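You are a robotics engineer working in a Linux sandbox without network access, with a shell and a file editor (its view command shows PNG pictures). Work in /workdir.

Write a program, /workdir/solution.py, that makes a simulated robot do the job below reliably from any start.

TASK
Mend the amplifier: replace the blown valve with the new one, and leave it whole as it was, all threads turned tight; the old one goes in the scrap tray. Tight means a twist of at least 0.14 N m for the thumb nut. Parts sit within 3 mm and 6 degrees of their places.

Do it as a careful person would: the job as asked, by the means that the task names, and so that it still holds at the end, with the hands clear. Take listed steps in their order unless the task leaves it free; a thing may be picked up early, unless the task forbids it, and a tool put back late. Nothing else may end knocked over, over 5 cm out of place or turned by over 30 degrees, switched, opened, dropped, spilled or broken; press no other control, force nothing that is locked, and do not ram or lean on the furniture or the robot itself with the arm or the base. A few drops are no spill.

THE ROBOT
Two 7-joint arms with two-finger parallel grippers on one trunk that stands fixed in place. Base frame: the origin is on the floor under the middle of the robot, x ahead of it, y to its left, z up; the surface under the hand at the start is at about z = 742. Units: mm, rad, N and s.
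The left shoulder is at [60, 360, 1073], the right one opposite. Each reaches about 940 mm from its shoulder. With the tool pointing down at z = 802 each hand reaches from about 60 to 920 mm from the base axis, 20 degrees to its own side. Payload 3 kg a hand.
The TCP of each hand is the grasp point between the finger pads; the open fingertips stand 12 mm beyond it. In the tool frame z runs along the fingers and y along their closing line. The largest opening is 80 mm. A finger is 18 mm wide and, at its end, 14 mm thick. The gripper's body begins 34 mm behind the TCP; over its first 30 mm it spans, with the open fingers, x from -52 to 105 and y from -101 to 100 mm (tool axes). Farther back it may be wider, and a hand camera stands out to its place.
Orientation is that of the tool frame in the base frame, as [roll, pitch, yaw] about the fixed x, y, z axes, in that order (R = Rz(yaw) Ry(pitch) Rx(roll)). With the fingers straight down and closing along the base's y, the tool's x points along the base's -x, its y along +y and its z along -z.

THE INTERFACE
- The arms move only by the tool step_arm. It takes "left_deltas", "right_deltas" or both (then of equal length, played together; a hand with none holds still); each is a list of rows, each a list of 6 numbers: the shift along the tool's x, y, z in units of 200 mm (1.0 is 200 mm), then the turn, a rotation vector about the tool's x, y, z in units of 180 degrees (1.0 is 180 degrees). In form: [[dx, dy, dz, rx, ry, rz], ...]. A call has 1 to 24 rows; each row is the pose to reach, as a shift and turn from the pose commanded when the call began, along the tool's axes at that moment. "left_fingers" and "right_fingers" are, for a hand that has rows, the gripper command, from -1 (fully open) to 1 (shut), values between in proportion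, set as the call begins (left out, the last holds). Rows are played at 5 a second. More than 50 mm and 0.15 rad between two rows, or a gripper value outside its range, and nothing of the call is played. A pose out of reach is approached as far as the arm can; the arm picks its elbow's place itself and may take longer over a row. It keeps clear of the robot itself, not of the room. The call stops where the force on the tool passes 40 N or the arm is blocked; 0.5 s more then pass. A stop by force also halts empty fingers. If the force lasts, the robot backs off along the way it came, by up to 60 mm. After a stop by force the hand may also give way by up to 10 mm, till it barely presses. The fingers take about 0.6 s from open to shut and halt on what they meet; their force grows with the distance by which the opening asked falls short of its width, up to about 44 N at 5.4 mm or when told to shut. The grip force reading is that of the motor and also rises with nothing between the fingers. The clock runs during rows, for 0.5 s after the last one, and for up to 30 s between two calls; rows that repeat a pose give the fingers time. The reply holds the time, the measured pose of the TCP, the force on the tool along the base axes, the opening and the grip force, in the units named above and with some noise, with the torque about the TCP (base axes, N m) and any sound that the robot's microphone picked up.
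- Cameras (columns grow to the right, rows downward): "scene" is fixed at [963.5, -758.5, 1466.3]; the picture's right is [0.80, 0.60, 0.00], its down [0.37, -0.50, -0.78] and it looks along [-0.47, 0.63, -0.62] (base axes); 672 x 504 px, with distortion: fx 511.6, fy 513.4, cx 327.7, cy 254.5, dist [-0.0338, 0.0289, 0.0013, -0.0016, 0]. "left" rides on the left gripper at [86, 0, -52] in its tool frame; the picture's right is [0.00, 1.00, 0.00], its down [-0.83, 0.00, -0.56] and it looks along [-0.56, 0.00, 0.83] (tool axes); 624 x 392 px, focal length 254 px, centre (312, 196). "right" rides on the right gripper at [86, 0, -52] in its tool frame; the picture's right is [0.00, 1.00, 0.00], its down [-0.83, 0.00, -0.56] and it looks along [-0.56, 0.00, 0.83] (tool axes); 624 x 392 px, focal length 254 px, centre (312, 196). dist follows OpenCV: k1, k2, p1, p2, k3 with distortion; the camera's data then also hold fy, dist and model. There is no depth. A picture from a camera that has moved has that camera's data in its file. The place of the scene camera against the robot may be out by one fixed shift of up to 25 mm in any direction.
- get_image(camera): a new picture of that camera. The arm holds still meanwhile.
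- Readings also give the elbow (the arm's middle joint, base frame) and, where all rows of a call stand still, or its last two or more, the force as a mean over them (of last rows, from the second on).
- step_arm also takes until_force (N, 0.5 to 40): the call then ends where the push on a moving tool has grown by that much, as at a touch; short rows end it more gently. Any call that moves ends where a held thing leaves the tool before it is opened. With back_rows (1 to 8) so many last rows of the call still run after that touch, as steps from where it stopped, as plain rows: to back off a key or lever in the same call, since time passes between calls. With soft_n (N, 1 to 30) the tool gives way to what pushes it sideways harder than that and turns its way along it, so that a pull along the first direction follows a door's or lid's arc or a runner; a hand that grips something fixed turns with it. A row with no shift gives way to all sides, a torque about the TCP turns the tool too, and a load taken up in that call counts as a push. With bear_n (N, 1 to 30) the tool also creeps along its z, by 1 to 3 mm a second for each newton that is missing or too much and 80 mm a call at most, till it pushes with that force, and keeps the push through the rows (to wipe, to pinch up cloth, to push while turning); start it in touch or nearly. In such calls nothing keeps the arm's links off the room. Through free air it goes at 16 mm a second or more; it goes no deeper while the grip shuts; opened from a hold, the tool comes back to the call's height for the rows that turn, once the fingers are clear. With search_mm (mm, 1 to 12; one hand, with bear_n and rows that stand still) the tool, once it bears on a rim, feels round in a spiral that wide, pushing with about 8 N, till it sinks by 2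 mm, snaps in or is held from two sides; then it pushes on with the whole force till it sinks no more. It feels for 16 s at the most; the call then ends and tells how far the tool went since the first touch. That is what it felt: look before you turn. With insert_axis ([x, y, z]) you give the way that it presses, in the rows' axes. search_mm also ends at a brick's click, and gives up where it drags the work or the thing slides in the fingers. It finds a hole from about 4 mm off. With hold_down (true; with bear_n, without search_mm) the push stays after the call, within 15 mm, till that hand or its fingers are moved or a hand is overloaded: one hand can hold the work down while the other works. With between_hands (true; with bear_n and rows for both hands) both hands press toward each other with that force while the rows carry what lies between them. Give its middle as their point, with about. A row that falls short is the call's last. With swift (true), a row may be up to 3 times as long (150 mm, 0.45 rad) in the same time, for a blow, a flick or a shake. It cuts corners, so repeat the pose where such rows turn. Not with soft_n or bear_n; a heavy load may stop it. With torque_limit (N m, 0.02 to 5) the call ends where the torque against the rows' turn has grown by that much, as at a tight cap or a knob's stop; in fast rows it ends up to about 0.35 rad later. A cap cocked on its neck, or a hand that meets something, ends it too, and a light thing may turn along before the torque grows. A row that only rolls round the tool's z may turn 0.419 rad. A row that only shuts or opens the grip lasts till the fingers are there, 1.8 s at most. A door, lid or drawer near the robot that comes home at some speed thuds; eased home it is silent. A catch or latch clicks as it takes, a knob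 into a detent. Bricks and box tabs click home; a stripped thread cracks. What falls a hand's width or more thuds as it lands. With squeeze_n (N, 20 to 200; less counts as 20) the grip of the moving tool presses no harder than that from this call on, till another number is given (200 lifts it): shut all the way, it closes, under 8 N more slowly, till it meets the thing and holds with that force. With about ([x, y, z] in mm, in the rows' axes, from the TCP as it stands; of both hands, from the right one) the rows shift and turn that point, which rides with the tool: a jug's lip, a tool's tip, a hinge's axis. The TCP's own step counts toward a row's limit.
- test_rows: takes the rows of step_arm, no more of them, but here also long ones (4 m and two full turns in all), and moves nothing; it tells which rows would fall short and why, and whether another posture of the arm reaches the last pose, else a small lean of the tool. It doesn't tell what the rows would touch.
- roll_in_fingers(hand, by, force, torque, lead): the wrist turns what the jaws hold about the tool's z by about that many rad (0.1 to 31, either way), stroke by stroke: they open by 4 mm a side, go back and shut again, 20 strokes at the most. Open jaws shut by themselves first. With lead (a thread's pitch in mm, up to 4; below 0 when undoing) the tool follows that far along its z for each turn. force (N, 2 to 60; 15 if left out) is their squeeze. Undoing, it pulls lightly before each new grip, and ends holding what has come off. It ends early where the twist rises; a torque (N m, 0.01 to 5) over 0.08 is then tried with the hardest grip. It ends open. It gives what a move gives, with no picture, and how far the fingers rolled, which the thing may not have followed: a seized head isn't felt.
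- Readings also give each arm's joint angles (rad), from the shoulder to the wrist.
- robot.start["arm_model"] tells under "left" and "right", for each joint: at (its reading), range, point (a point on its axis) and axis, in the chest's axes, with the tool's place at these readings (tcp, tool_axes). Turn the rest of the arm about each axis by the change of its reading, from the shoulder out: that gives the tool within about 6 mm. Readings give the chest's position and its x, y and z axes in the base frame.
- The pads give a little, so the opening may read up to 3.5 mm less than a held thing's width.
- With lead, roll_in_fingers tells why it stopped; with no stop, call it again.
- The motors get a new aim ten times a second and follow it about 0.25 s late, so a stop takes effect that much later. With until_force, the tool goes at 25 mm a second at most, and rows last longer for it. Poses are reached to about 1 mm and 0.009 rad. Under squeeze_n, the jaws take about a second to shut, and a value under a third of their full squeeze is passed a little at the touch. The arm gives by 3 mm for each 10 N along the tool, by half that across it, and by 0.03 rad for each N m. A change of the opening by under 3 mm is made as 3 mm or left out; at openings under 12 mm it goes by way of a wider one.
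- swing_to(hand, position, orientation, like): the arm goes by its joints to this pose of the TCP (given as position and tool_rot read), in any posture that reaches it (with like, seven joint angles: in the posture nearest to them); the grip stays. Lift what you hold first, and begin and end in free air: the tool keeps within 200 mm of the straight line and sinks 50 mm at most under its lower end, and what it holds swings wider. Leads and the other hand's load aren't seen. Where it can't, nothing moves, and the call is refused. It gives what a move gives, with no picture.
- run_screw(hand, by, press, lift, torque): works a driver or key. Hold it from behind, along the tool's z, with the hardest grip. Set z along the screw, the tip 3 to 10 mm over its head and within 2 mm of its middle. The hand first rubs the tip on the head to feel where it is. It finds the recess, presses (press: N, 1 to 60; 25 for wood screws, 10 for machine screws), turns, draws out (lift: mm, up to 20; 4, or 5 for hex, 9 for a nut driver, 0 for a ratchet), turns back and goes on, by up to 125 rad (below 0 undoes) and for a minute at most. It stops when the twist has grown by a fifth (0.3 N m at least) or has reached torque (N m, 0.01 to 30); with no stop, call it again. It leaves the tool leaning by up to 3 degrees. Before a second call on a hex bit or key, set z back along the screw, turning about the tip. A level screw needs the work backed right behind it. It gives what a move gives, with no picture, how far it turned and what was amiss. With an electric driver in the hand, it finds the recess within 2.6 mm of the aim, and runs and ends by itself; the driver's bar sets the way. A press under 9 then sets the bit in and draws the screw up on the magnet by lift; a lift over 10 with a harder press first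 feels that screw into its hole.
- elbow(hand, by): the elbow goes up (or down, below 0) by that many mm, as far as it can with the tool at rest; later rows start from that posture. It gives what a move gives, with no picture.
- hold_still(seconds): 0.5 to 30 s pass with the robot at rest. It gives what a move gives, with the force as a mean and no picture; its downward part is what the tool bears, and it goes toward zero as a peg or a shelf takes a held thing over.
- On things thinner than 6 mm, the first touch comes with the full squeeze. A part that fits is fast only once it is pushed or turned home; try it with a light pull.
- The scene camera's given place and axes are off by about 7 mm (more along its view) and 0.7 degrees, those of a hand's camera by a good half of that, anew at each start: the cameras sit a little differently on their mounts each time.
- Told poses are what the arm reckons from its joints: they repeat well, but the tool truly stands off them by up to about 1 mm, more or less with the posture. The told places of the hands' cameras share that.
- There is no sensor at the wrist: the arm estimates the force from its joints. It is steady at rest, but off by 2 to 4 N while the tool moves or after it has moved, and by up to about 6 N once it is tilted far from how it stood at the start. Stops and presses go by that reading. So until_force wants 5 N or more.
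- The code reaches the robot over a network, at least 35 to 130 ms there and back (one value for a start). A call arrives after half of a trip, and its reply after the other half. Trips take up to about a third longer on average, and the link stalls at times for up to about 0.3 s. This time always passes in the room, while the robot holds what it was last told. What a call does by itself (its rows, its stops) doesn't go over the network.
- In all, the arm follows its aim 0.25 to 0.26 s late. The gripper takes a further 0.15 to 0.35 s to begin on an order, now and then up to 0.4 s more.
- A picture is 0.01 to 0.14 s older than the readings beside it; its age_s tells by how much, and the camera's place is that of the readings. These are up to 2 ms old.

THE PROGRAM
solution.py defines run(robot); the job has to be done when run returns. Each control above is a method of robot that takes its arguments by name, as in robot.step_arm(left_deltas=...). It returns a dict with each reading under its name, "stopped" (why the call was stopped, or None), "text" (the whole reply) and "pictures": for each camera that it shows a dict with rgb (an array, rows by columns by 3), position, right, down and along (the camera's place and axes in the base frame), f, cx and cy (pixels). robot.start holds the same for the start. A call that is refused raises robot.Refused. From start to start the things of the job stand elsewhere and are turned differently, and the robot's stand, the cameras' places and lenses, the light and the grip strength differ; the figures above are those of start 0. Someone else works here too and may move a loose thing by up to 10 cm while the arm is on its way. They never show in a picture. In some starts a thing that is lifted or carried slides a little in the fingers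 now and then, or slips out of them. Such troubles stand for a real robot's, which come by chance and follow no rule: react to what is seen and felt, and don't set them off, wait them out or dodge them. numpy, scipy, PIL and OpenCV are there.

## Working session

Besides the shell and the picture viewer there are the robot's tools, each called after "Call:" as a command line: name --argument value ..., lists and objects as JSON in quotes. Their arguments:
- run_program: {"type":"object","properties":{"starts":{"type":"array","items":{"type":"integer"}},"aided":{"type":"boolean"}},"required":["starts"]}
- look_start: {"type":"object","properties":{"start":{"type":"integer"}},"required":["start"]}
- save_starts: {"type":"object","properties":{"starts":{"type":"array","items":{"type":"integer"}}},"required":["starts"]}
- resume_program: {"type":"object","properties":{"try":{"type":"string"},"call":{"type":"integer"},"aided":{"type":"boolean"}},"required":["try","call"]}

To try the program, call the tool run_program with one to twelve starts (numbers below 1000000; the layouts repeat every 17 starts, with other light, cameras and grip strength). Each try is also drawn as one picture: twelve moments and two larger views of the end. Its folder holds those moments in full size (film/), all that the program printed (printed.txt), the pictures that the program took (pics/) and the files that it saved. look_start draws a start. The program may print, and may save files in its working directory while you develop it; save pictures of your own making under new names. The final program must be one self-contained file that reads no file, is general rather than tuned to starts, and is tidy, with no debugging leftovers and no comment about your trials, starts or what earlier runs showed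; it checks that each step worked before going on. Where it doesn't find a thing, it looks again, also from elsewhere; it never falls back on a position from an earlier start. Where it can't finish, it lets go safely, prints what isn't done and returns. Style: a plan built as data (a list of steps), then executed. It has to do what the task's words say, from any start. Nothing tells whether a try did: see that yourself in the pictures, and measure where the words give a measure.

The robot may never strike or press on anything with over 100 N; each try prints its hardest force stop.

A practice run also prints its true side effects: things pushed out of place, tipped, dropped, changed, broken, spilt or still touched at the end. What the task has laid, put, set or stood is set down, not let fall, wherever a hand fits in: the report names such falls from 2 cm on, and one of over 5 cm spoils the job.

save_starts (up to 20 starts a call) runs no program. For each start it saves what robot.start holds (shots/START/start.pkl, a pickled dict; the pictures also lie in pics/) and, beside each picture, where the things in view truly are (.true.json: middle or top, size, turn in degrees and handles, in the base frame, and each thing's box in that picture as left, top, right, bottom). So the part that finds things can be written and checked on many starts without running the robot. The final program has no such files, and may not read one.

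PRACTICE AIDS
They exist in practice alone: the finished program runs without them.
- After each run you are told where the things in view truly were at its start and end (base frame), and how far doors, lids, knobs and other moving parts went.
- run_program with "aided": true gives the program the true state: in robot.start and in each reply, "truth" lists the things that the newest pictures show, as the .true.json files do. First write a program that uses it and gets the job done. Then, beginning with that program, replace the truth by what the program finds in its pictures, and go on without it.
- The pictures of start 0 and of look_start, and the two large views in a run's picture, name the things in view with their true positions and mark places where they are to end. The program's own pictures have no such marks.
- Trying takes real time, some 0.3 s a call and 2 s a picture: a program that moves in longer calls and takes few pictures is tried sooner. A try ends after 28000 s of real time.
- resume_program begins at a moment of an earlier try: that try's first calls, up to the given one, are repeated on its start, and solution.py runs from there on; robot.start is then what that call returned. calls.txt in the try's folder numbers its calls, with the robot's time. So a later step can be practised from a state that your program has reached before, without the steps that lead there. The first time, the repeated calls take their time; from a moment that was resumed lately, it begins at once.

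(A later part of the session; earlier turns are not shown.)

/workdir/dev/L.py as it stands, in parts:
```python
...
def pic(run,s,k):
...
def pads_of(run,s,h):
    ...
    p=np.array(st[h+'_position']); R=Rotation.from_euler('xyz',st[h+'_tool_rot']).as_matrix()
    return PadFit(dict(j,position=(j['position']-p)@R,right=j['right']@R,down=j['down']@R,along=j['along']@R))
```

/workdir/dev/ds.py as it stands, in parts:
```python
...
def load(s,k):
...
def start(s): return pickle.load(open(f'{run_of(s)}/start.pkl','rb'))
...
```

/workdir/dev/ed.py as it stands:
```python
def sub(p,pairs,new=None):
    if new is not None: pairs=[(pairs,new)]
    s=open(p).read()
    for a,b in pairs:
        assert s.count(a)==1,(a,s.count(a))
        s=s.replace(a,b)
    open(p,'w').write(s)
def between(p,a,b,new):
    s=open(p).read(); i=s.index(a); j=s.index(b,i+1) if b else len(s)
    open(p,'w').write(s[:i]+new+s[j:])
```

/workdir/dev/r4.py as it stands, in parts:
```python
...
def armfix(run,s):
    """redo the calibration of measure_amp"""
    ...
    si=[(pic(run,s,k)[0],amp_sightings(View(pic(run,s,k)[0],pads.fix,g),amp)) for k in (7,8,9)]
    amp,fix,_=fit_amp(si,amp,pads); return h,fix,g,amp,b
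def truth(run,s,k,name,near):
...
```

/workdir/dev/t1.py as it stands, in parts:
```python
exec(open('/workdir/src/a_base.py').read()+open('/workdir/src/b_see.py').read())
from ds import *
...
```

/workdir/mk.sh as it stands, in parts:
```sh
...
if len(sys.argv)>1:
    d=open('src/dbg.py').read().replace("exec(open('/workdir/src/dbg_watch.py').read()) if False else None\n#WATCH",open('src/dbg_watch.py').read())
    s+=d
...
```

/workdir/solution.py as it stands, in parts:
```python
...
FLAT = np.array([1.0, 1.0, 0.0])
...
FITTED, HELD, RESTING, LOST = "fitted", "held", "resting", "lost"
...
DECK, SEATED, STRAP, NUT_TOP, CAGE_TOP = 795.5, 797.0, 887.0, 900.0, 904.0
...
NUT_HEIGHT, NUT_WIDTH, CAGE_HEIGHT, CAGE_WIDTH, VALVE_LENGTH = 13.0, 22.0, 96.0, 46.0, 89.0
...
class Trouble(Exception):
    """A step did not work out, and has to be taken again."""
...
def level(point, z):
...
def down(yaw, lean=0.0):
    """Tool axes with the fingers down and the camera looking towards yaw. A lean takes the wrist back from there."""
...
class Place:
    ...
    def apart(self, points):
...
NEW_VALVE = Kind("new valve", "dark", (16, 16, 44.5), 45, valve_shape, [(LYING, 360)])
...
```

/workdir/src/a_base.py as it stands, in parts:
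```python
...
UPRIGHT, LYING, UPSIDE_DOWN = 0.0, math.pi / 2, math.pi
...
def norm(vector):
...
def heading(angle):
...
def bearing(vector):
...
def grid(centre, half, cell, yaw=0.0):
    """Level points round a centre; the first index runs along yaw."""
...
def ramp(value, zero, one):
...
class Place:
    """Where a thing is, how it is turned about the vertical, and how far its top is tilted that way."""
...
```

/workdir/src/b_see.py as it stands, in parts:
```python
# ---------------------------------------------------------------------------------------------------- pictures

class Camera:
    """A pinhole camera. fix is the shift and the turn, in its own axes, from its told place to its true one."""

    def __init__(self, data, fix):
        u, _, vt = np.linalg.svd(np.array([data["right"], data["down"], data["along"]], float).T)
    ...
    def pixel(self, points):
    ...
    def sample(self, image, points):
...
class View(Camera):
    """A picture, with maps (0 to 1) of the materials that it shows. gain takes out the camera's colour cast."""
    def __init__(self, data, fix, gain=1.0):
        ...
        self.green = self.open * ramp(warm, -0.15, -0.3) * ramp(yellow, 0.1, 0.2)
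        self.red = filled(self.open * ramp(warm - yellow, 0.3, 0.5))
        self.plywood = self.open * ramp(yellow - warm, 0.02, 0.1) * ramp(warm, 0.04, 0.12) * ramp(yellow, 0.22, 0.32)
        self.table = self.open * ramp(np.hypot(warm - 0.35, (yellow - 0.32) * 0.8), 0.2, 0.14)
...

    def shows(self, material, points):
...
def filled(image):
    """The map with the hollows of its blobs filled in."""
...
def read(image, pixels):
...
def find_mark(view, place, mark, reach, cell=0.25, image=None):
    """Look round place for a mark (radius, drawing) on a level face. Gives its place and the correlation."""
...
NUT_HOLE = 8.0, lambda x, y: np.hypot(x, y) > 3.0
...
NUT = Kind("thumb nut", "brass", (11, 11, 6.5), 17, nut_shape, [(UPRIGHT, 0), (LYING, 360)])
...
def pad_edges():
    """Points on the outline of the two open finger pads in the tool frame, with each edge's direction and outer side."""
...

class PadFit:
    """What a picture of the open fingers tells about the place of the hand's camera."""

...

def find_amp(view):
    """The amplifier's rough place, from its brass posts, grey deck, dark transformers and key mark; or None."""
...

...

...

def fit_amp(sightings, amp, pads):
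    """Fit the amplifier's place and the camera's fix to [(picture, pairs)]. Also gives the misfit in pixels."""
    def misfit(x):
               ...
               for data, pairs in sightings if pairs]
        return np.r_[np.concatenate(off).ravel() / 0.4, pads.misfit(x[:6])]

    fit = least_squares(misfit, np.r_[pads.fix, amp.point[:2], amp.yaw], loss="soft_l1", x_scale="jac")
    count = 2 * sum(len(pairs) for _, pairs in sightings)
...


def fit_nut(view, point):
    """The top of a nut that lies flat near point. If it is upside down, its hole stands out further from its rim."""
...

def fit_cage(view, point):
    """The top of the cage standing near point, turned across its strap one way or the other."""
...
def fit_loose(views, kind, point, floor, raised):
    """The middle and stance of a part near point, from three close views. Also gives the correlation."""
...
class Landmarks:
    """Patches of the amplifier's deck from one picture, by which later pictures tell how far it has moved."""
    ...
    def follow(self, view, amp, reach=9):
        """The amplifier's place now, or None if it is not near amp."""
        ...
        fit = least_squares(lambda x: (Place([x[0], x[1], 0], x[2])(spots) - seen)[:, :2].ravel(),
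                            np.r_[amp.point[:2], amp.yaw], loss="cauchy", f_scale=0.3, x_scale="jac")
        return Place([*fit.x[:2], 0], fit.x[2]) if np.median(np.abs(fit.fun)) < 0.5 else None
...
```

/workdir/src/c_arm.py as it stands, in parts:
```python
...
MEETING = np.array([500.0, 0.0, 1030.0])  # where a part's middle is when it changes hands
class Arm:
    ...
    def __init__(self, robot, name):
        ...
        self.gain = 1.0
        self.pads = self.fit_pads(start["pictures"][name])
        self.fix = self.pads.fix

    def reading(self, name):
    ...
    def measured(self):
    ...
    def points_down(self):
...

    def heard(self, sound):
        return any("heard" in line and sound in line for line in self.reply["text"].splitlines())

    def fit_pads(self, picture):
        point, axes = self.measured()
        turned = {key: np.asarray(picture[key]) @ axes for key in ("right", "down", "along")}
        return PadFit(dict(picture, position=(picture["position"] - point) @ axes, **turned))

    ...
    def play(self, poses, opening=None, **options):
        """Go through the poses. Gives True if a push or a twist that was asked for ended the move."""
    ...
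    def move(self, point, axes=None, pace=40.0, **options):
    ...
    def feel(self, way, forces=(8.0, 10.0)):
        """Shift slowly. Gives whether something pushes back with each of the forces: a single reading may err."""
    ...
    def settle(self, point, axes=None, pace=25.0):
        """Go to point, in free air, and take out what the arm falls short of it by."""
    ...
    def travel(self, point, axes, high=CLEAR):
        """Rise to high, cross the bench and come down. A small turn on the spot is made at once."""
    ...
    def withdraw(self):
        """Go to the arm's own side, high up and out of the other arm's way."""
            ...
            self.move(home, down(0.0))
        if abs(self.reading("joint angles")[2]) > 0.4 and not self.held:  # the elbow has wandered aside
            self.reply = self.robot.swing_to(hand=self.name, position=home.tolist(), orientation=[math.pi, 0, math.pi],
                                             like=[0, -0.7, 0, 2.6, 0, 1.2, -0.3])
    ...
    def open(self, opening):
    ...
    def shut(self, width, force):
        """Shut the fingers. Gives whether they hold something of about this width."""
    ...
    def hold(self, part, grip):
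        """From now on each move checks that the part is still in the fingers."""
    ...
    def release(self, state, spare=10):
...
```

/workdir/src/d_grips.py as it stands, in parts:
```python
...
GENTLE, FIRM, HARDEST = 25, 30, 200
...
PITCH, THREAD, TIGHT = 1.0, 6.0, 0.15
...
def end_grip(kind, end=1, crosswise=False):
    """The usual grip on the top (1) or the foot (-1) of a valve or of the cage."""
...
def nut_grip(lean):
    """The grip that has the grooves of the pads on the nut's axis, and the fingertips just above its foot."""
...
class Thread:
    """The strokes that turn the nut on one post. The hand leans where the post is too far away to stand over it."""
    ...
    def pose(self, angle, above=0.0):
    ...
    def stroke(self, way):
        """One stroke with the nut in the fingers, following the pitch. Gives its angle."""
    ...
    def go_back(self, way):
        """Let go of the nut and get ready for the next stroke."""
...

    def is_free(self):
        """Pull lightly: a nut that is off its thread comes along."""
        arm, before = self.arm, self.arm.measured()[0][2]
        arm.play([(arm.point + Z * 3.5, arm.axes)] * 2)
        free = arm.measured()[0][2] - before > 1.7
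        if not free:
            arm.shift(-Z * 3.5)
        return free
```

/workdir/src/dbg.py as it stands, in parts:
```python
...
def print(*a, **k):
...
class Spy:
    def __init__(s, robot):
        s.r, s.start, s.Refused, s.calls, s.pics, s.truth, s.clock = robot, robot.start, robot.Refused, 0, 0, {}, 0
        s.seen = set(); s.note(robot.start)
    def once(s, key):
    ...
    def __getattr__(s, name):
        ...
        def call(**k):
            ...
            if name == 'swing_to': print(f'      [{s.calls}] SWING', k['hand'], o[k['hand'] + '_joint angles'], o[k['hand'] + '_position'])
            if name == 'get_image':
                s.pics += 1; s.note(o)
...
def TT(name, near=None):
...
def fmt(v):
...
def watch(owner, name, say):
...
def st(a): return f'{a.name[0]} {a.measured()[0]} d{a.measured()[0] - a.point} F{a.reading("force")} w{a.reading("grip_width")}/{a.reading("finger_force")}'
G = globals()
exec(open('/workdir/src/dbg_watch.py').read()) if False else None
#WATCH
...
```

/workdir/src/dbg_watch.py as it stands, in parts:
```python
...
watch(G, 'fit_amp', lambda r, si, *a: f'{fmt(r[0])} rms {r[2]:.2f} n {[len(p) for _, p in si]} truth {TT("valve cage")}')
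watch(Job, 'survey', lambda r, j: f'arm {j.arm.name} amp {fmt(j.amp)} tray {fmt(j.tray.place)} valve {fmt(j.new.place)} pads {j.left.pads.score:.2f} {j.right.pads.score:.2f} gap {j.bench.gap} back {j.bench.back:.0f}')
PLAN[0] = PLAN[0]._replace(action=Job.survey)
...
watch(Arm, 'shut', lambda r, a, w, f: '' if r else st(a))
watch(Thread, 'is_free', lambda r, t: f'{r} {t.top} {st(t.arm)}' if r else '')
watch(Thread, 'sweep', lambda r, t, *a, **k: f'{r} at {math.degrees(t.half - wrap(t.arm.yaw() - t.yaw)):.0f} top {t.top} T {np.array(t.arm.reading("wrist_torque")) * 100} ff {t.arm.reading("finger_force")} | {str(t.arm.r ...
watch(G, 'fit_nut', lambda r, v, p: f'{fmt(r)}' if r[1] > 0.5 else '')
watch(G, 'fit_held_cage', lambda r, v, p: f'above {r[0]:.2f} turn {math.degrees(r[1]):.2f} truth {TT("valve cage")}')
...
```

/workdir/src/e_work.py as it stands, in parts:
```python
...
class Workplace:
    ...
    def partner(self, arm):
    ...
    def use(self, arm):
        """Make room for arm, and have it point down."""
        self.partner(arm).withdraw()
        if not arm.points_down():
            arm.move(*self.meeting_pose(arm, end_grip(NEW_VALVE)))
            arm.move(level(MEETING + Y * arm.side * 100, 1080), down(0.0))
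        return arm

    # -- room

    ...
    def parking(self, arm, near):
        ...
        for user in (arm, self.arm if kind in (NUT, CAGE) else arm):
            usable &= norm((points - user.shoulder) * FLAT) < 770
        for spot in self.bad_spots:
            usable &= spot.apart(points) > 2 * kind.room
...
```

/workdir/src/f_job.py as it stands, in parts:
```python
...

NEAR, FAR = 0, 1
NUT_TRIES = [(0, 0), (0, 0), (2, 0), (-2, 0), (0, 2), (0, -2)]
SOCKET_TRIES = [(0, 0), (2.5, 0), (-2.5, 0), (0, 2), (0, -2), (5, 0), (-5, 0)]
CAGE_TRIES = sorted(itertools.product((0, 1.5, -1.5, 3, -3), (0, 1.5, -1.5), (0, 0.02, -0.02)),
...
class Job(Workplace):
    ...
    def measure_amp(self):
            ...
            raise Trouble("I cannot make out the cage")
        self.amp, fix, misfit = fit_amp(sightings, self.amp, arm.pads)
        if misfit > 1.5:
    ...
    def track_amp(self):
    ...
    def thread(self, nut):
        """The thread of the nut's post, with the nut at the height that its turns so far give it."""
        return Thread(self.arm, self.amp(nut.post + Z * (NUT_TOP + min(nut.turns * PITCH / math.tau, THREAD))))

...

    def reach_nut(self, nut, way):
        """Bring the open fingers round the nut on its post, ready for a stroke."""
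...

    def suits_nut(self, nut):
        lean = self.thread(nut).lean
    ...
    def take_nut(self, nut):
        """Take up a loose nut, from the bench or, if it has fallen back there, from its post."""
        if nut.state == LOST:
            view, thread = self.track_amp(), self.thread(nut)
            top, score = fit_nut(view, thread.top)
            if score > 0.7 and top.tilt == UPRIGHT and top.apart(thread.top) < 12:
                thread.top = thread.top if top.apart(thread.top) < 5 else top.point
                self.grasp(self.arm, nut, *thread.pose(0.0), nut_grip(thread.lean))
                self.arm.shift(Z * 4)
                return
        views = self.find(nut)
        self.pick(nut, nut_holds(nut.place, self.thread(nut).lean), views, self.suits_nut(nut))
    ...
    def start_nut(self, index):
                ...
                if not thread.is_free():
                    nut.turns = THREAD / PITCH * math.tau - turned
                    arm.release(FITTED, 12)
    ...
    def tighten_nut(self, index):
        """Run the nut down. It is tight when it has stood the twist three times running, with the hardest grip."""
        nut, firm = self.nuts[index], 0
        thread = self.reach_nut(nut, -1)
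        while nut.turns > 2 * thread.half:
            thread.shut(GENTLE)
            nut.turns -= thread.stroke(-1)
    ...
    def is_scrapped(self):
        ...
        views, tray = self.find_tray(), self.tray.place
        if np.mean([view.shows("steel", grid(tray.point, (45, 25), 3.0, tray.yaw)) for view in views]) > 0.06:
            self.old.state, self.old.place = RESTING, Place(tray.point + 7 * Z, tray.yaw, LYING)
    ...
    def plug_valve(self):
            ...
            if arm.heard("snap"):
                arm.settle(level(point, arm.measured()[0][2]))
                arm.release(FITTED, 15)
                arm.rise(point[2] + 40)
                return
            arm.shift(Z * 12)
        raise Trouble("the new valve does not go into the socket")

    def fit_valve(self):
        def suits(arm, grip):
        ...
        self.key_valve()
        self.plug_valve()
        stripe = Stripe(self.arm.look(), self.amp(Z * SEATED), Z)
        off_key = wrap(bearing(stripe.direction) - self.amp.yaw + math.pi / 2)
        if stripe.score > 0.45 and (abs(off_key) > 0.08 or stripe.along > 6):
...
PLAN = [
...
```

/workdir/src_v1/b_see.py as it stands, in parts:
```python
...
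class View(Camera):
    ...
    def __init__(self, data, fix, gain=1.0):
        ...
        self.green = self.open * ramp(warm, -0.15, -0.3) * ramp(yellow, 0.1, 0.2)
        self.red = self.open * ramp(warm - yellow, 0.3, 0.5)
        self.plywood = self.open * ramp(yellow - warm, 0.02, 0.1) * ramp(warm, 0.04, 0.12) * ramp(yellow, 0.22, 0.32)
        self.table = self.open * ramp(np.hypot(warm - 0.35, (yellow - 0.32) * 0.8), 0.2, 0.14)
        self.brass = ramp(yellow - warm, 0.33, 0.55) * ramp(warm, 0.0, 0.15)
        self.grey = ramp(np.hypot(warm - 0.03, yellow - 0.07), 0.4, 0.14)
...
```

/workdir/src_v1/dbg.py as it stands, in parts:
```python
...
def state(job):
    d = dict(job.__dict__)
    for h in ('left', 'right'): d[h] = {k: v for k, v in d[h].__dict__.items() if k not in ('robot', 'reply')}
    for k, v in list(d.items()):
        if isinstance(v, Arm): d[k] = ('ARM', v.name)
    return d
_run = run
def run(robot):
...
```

```bash
cd /workdir; cp -r src src_v2; python - <<'E'
import sys; sys.path.insert(0,'dev')
from ed import *
B='src/b_see.py'
between(B,'def fit_nut(','def fit_cage(','''def fit_nut(view, point, reach=8):
    """The top of a nut that lies flat near point. If it is upside down, its hub shows on the face round the hole."""
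    hole, match = find_mark(view, Place(point), NUT_HOLE, reach, image=view.rgb[..., 0].copy())
    near_side = bearing(view.point - hole.point) + np.radians(range(-45, 46, 15))
    face = hole([[out * heading(angle) for out in np.arange(4.5, 9.6, 0.5)] for angle in near_side])
    light = view.sample(view.light, face) + 8
    uneven = np.median(np.abs(np.log(light / np.median(light, 1, keepdims=True))).max(1))
    brass = np.maximum(view.shows("brass", face), light > GLARE).mean() > 0.5
    return Place(hole.point, 0.0, UPSIDE_DOWN if uneven > 0.11 else UPRIGHT), match * brass


''')
sub(B,[('''# ---------------------------------------------------------------------------------------------------- pictures

''','''# ---------------------------------------------------------------------------------------------------- pictures

GLARE = 200  # a face that is brighter than this has lost its colour


'''),
('''def fit_amp(sightings, amp, pads):
    """Fit the amplifier's place and the camera's fix to [(picture, pairs)]. Also gives the misfit in pixels."""''',
'''def fit_amp(sightings, amp, fix):
    """Refine the amplifier's place and the camera's fix by [(picture, pairs)]. Also gives the misfit in pixels."""'''),
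('''pads.misfit(x[:6])]

    fit = least_squares(misfit, np.r_[pads.fix, amp''','''(x[:6] - fix) / [2, 2, 2, 0.006, 0.006, 0.006]]

    fit = least_squares(misfit, np.r_[fix, amp'''),
('loss="cauchy", f_scale=0.3,','loss="soft_l1", f_scale=0.15,'),
('''        self.red = filled(self.open * ramp(warm - yellow, 0.3, 0.5))
''','''        red = self.open * ramp(warm - yellow, 0.3, 0.5)
        self.red = filled(red.copy())
        self.on_red = self.red - red
''')])
between(B,'class PadFit:','def find_amp(','''def fit_pads(mount):
    """The fix of a hand's camera, from a picture of the open fingers that gives its place in the tool frame."""
    view, (points, along, outward) = View(mount, np.zeros(6)), pad_edges()
    middle = view.pixel(points)
    tangent = view.pixel(points + along) - middle
    across = tangent[:, ::-1] * [1, -1] / norm(tangent)[:, None]
    across *= np.sign(((view.pixel(points + outward) - middle) * across).sum(1))[:, None]
    shift, image = np.zeros(3), np.log(view.light + 8)
    for span, step, gap in ((16, 1.0, 2.5), (1, 0.25, 1.5)):
        line = np.arange(-span, span + step / 2, step)
        shifts = shift + np.stack(np.meshgrid(line, line, line), -1).reshape(-1, 3)
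        pixels, side = view.pixel(points[::2] - (shifts @ view.axes.T)[:, None]), across[::2] * gap
        shift = shifts[np.clip(read(image, pixels + side) - read(image, pixels - side), -0.3, 0.6).mean(1).argmax()]
    pixels, steps = view.pixel(points - view.axes @ shift), np.arange(-3.5, 3.6, 0.25)
    profile = read(view.light, pixels[:, None] + steps[:, None] * across[:, None])
    rise, clear = np.maximum(np.diff(profile), 0) ** 2, profile[:, -1] > profile[:, 0] * 1.3
    edges = pixels + across * (rise @ (steps[1:] - 0.125) / (rise.sum(1) + 1e-9))[:, None]

    def misfit(fix):
        off = ((Camera(mount, fix).pixel(points) - edges) * across).sum(1)
        return np.r_[off * clear / 1.2, fix / [4, 4, 4, 0.006, 0.006, 0.006]]

    return least_squares(misfit, np.r_[shift, 0, 0, 0], loss="soft_l1", x_scale="jac").x


''')
sub('src/c_arm.py',[('''        self.pads = self.fit_pads(start["pictures"][name])
        self.fix = self.pads.fix
''','''        self.fix = fit_pads(self.in_tool_frame(start["pictures"][name]))
'''),
('''    def fit_pads(self, picture):''','''    def in_tool_frame(self, picture):'''),
('return PadFit(dict(picture, position=(picture["position"] - point) @ axes, **turned))','return dict(picture, position=(picture["position"] - point) @ axes, **turned)')])
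sub('src/f_job.py','fit_amp(sightings, self.amp, arm.pads)','fit_amp(sightings, self.amp, arm.fix)')
sub('src/dbg_watch.py',' pads {j.left.pads.score:.2f} {j.right.pads.score:.2f}','')
sub('src/dbg_watch.py',"lambda r, v, p: f'{fmt(r)}' if r[1] > 0.5","lambda r, v, p, *a: f'{fmt(r)}' if r[1] > 0.5")
sub('dev/L.py',"return PadFit(dict(j,position=(j['position']-p)@R,right=j['right']@R,down=j['down']@R,along=j['along']@R))","return __import__('types').SimpleNamespace(fix=fit_pads(dict(j,position=(j['position']-p)@R,right=j['right']@R,down=j['down']@R,along=j['along']@R)))")
sub('dev/r4.py','fit_amp(si,amp,pads)','fit_amp(si,amp,pads.fix)')
E
cd dev; cat > r16.py <<'E'
from r4 import *
import pickle as pk
for run,s,k,p,up,vs in pk.load(open('nuts.pkl','rb')):
    V=[View(*v) for v in vs]
    f=[fit_nut(v,p+Z*6.5) for v in V]; pl,sc=fit_loose(V,NUT,p+[3,2,0],p[2]-6.5,[0])
    if up or pl.tilt or sc<.95 or any(q.tilt or m<.9 for q,m in f): print(s,k,up,[(round(math.degrees(q.tilt)),round(m,2)) for q,m in f],math.degrees(pl.tilt),sc)
for d in sorted(glob.glob('/workdir/runs/026_start*')):
    run,s=26,int(d.split('start')[1]); h,fix,g,amp,b=armfix(run,s); out=[]; sh=[]
    lm=Landmarks(View(pic(run,s,10)[0],fix,g),amp)
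    for l in open(d+'/log.txt'):
        m=re.search(r'p(\d+)\] follow',l)
        if m:
            v=View(pic(run,s,int(m.group(1)))[0],fix,g); a=lm.follow(v,amp)
            if a is None: out.append('NONE'); continue
            amp=a; r=[fit_nut(v,amp([sd*62,0,903]),12) for sd in (1,-1)]
            out.append('/'.join(f'{m*100:.0f}'+('u' if q.tilt and m else '') for q,m in r))
        m=re.search(r'p(\d+)\] examine: scrap tray.*-> <\[(.*?)\] (.*?)>',l)
        if m:
            k=int(m.group(1)); tp=np.array(m.group(2).split(),float); yaw=math.radians(float(m.group(3)))
            hh=list(pic(run,s,k)[1]['pictures'])[0]; fx=fix if hh==h else pads_of(run,s,hh).fix
            sh.append([round(float(View(pic(run,s,j)[0],fx,g if hh==h else 1.).shows('on_red',grid(tp,(52,34),3.,yaw)).mean()),2) for j in (k-2,k-1,k)])
    print(s,*out,sh)
E
python r16.py
```

```text
11 21 True [(180, np.float64(0.94)), (180, np.float64(0.93)), (180, np.float64(0.95))] 180.0 0.9509698152542114
11 67 True [(180, np.float64(0.93)), (180, np.float64(0.92)), (180, np.float64(0.97))] 180.0 0.9672841429710388
3 53 True [(180, np.float64(0.93)), (180, np.float64(0.76)), (180, np.float64(0.88))] 180.0 0.9267681837081909
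0 99/97 99/97 0/98 0/0 0/0 0/0 0/0 0/0 0/97 0/97 98/96 [[0.0, 0.0, 0.01], [0.41, 0.45, 0.45]]
10 99/99 98/99 0/99 0/0 0/0 0/0 0/0 0/0 0/98 0/99 98/99 [[0.0, 0.0, 0.26], [0.45, 0.4, 0.73]]
11 96/99 96/99 98/0 98/0 0/0 0/0 0/0 0/0 0/0 0/0 98/0 98/0 99/99 [[0.0, 0.0, 0.05], [0.4, 0.45, 0.53]]
12 99/99 99/99 99/0 0/0 0/0 0/0 0/0 0/0 99/0 99/0 99/99 [[0.0, 0.0, 0.0], [0.24, 0.26, 0.36]]
14 98/99 98/99 98/0 0/0 0/0 0/0 0/0 0/0 99/0 98/0 98/0 98/0 98/99 [[0.0, 0.0, 0.02], [0.43, 0.43, 0.47]]
15 99/98 99/98 0/98 0/0 0/0 0/0 0/0 0/0 0/98 0/99 97/99 [[0.0, 0.0, 0.16], [0.42, 0.39, 0.67]]
16 98/96 98/96 0/95 0/0 0/0 0/0 0/0 0/0 0/95 0/96 96/94 [[0.0, 0.0, 0.26], [0.43, 0.44, 0.79]]
3 95/99 97/97 99/0 0/0 0/0 0/0 0/0 0/0 0/0 0/0 0/0 0/0 0/0 0/0 0/0 0/0 [[0.0, 0.0, 0.13], [0.43, 0.4, 0.68]]
4 99/99 99/99 0/99 0/0 0/0 0/0 0/0 0/0 0/99 0/98 99/99 [[0.0, 0.0, 0.07], [0.44, 0.39, 0.55]]
5 99/97 99/97 0/99 0/99 0/99 0/99 0/98 0/98 0/0 0/0 0/0 0/0 0/0 0/98 0/99 98/99 [[0.0, 0.0, 0.02], [0.44, 0.43, 0.52]]
7 96/97 96/97 96/0 0/0 0/0 0/0 0/0 0/0 98/0 98/0 98/98 [[0.0, 0.0, 0.0], [0.44, 0.4, 0.44]]
8 98/97 98/97 0/98 0/0 0/0 0/0 0/0 0/0 0/98 0/98 99/98 [[0.0, 0.0, 0.01], [0.26, 0.25, 0.28]]
```

```bash
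cd /workdir; python - <<'E'
import sys; sys.path.insert(0,'dev')
from ed import *
J='src/f_job.py'
between(J,'    def reach_nut(','    def suits_nut(','''    def nut_on_post(self, nut):
        """Track the amplifier. Gives the top of the nut if it shows upright on its post."""
        view = self.track_amp()
        top, score = fit_nut(view, self.thread(nut).top, 12)
        return top if score > 0.85 and top.tilt == UPRIGHT else None

    def reach_nut(self, nut, way):
        """Bring the open fingers round the nut on its post, ready for a stroke."""
        arm = self.arm
        arm.open(34)
        seen, thread = self.nut_on_post(nut), self.thread(nut)
        arm.travel(*thread.pose(-way * thread.half, 25))
        arm.settle(arm.point)
        if arm.feel(-Z * 25):
            raise Trouble("the fingers met something beside the thumb nut")
        if not seen and not arm.shut(NUT_WIDTH, GENTLE):
            nut.state, nut.place, nut.turns = LOST, Place(thread.top), ALL_TURNS
            raise Trouble("the thumb nut is not on its post")
        return thread

    def unscrew_nut(self, index):
        nut = self.nuts[index]
        if nut.state != FITTED:
            return
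        thread = self.reach_nut(nut, 1)
        while nut.turns < 2 * ALL_TURNS:
            thread.shut(HARDEST if nut.turns < math.pi else GENTLE)
            nut.turns += thread.stroke(1)
            if nut.turns > 0.65 * ALL_TURNS and thread.is_free():
                self.arm.hold(nut, nut_grip(thread.lean))
                nut.turns = ALL_TURNS
                return
            thread.go_back(1)
        raise Trouble("the thumb nut does not come off")

''')
sub(J,[('''        if nut.state == LOST:
            view, thread = self.track_amp(), self.thread(nut)
            top, score = fit_nut(view, thread.top)
            if score > 0.7 and top.tilt == UPRIGHT and top.apart(thread.top) < 12:
                thread.top = thread.top if top.apart(thread.top) < 5 else top.point
                self.grasp(self.arm, nut, *thread.pose(0.0), nut_grip(thread.lean))
                self.arm.shift(Z * 4)
                return
''','''        top = self.nut_on_post(nut) if nut.state == LOST else None
        if top:
            thread = self.thread(nut)
            thread.top = thread.top if top.apart(thread.top) < 5 else top.point
            self.grasp(self.arm, nut, *thread.pose(0.0), nut_grip(thread.lean))
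            self.arm.shift(Z * 4)
            return
'''),
('min(nut.turns * PITCH / math.tau, THREAD)','THREAD * min(nut.turns / ALL_TURNS, 1)'),
('nut.turns = THREAD / PITCH * math.tau - turned','nut.turns = ALL_TURNS - turned'),
('''        nut, firm = self.nuts[index], 0
''','''        nut, firm = self.nuts[index], 0
        if nut.state != FITTED:
            self.start_nut(index)
'''),
('''NEAR, FAR = 0, 1
''','''NEAR, FAR = 0, 1
ALL_TURNS = THREAD / PITCH * math.tau
'''),
('''np.mean([view.shows("steel", grid(tray.point, (45, 25), 3.0, tray.yaw)) for view in views]) > 0.06''',
'''np.median([view.shows("on_red", grid(tray.point, (52, 34), 3.0, tray.yaw)).mean() for view in views]) > 0.12'''),
('''                arm.settle(level(point, arm.measured()[0][2]))
                arm.release(FITTED, 15)
                arm.rise(point[2] + 40)
                return
''','''                arm.settle(level(point, arm.measured()[0][2]))
                arm.release(FITTED)
                return
'''),
('''    def fit_valve(self):''','''    def straighten_valve(self):
        """The socket lets the valve lean a little. Take it afresh from straight above, and press it home once more."""
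        arm, grip = self.arm, end_grip(NEW_VALVE)
        point = self.amp(Z * (SEATED + VALVE_LENGTH / 2 + grip.middle[2]))
        arm.settle(point)
        if arm.shut(grip.width, FIRM):
            arm.feel(-Z * 5, [12.0])
            arm.settle(level(point, arm.measured()[0][2]))
        arm.open(grip.width + 15)
        arm.rise(point[2] + 40)

    def fit_valve(self):'''),
('''        self.plug_valve()
''','''        self.plug_valve()
        self.straighten_valve()
''')])
between('src/d_grips.py','    def is_free(',None,'''    def is_free(self):
        """Pull lightly: a nut that is off its thread comes along."""
        arm, aim, before = self.arm, self.arm.point, self.arm.measured()[0][2]
        arm.play([(level(aim, before + 3.5), arm.axes)] * 2)
        free = arm.measured()[0][2] - before > 1.7
        if not free:
            arm.move(aim)
        return free
''')
sub('src/e_work.py',[('''        self.partner(arm).withdraw()
        if not arm.points_down():
            arm.move(*self.meeting_pose(arm, end_grip(NEW_VALVE)))
            arm.move(level(MEETING + Y * arm.side * 100, 1080), down(0.0))
''','''        self.partner(arm).withdraw()
        if not arm.points_down():
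            arm.move(*self.meeting_pose(arm, end_grip(NEW_VALVE)))
            arm.move(level(MEETING + Y * arm.side * 100, 1080), down(0.0))
        elif arm.elbow_aside() > 1.2:
            arm.withdraw()
'''),
('''            usable &= norm((points - user.shoulder) * FLAT) < 770
''','''            usable &= (norm((points - user.shoulder) * FLAT) < 770) & (points[..., 1] * user.side > -200)
''')])
sub('src/c_arm.py',[('''        if abs(self.reading("joint angles")[2]) > 0.4 and not self.held:  # the elbow has wandered aside
''','''        if self.elbow_aside() > 0.4:
'''),('''    def heard(self''','''    def elbow_aside(self):
        """How far the elbow has wandered from above the arm's line. With a load it is left as it is."""
        return 0.0 if self.held else abs(self.reading("joint angles")[2])

    def heard(self''')])
W='src/dbg_watch.py'
sub(W,[('view.shows("steel", grid(tray.point, (45, 25)','view.shows("on_red", grid(tray.point, (52, 34)'),
('''watch(Thread, 'is_free', lambda r, t: f'{r} {t.top} {st(t.arm)}' if r else '')
''','''_free = Thread.is_free
RISES = []
def is_free(t):
    arm = t.arm; z = arm.measured()[0][2]; d = z - arm.point[2]; play = arm.play; zs = []
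    def spy(*a, **k):
        r = play(*a, **k); zs.append(arm.measured()[0][2]); return r
    arm.play = spy
    try: r = _free(t)
    finally: del arm.play
    RISES.append(round(float(zs[0] - z), 1))
    if r or len(RISES) == 1: print(f'    [{SPY.calls}] is_free {r} d {d:.1f} rises {RISES} {t.top} {st(arm)}')
    if r: RISES.clear()
    return r
Thread.is_free = is_free
def peek(arm, name, near=None):
    SPY.get_image(camera=arm.name); return TT(name, near)
_straighten = Job.straighten_valve
def straighten(j):
    print('    before', peek(j.arm, 'new valve'), st(j.arm), [t['centre'] for t in SPY.truth.get('valve amplifier', [])])
    _straighten(j)
Job.straighten_valve = straighten
_tighten = Job.tighten_nut
def tighten(j, i):
    RISES.clear(); _tighten(j, i); print('    tight', peek(j.arm, 'thumb nut', j.arm.point))
Job.tighten_nut = tighten
PLAN[:] = [s._replace(action=tighten) if s.action is _tighten else s for s in PLAN]
'''),
('''| {str(t.arm.reply["stopped"])[:150] if SPY.once("tq" if r else None) else ""}''','''{peek(t.arm, "thumb nut", t.top) if r else ""}''')])
sub('src/dbg.py',"""            if name == 'get_image':""","""            for h in ('left', 'right'):
                q, e = o.get(h + '_joint angles'), o.get(h + '_elbow')
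                if q and (abs(q[2]) > 1.2 or e[2] < 1120) and s.calls > s.elbow + 25:
                    s.elbow = s.calls; print(f'      [{s.calls}] ELBOW', h, e, q, o[h + '_position'])
            if name == 'get_image':""")
sub('src/dbg.py',"s.seen = set();","s.elbow = -99; s.seen = set();")
E
./mk.sh dbg; python -c "import ast;ast.parse(open('solution.py').read())"; python -m pyflakes solution.py 2>/dev/null | head
```

```text
(no output)
```

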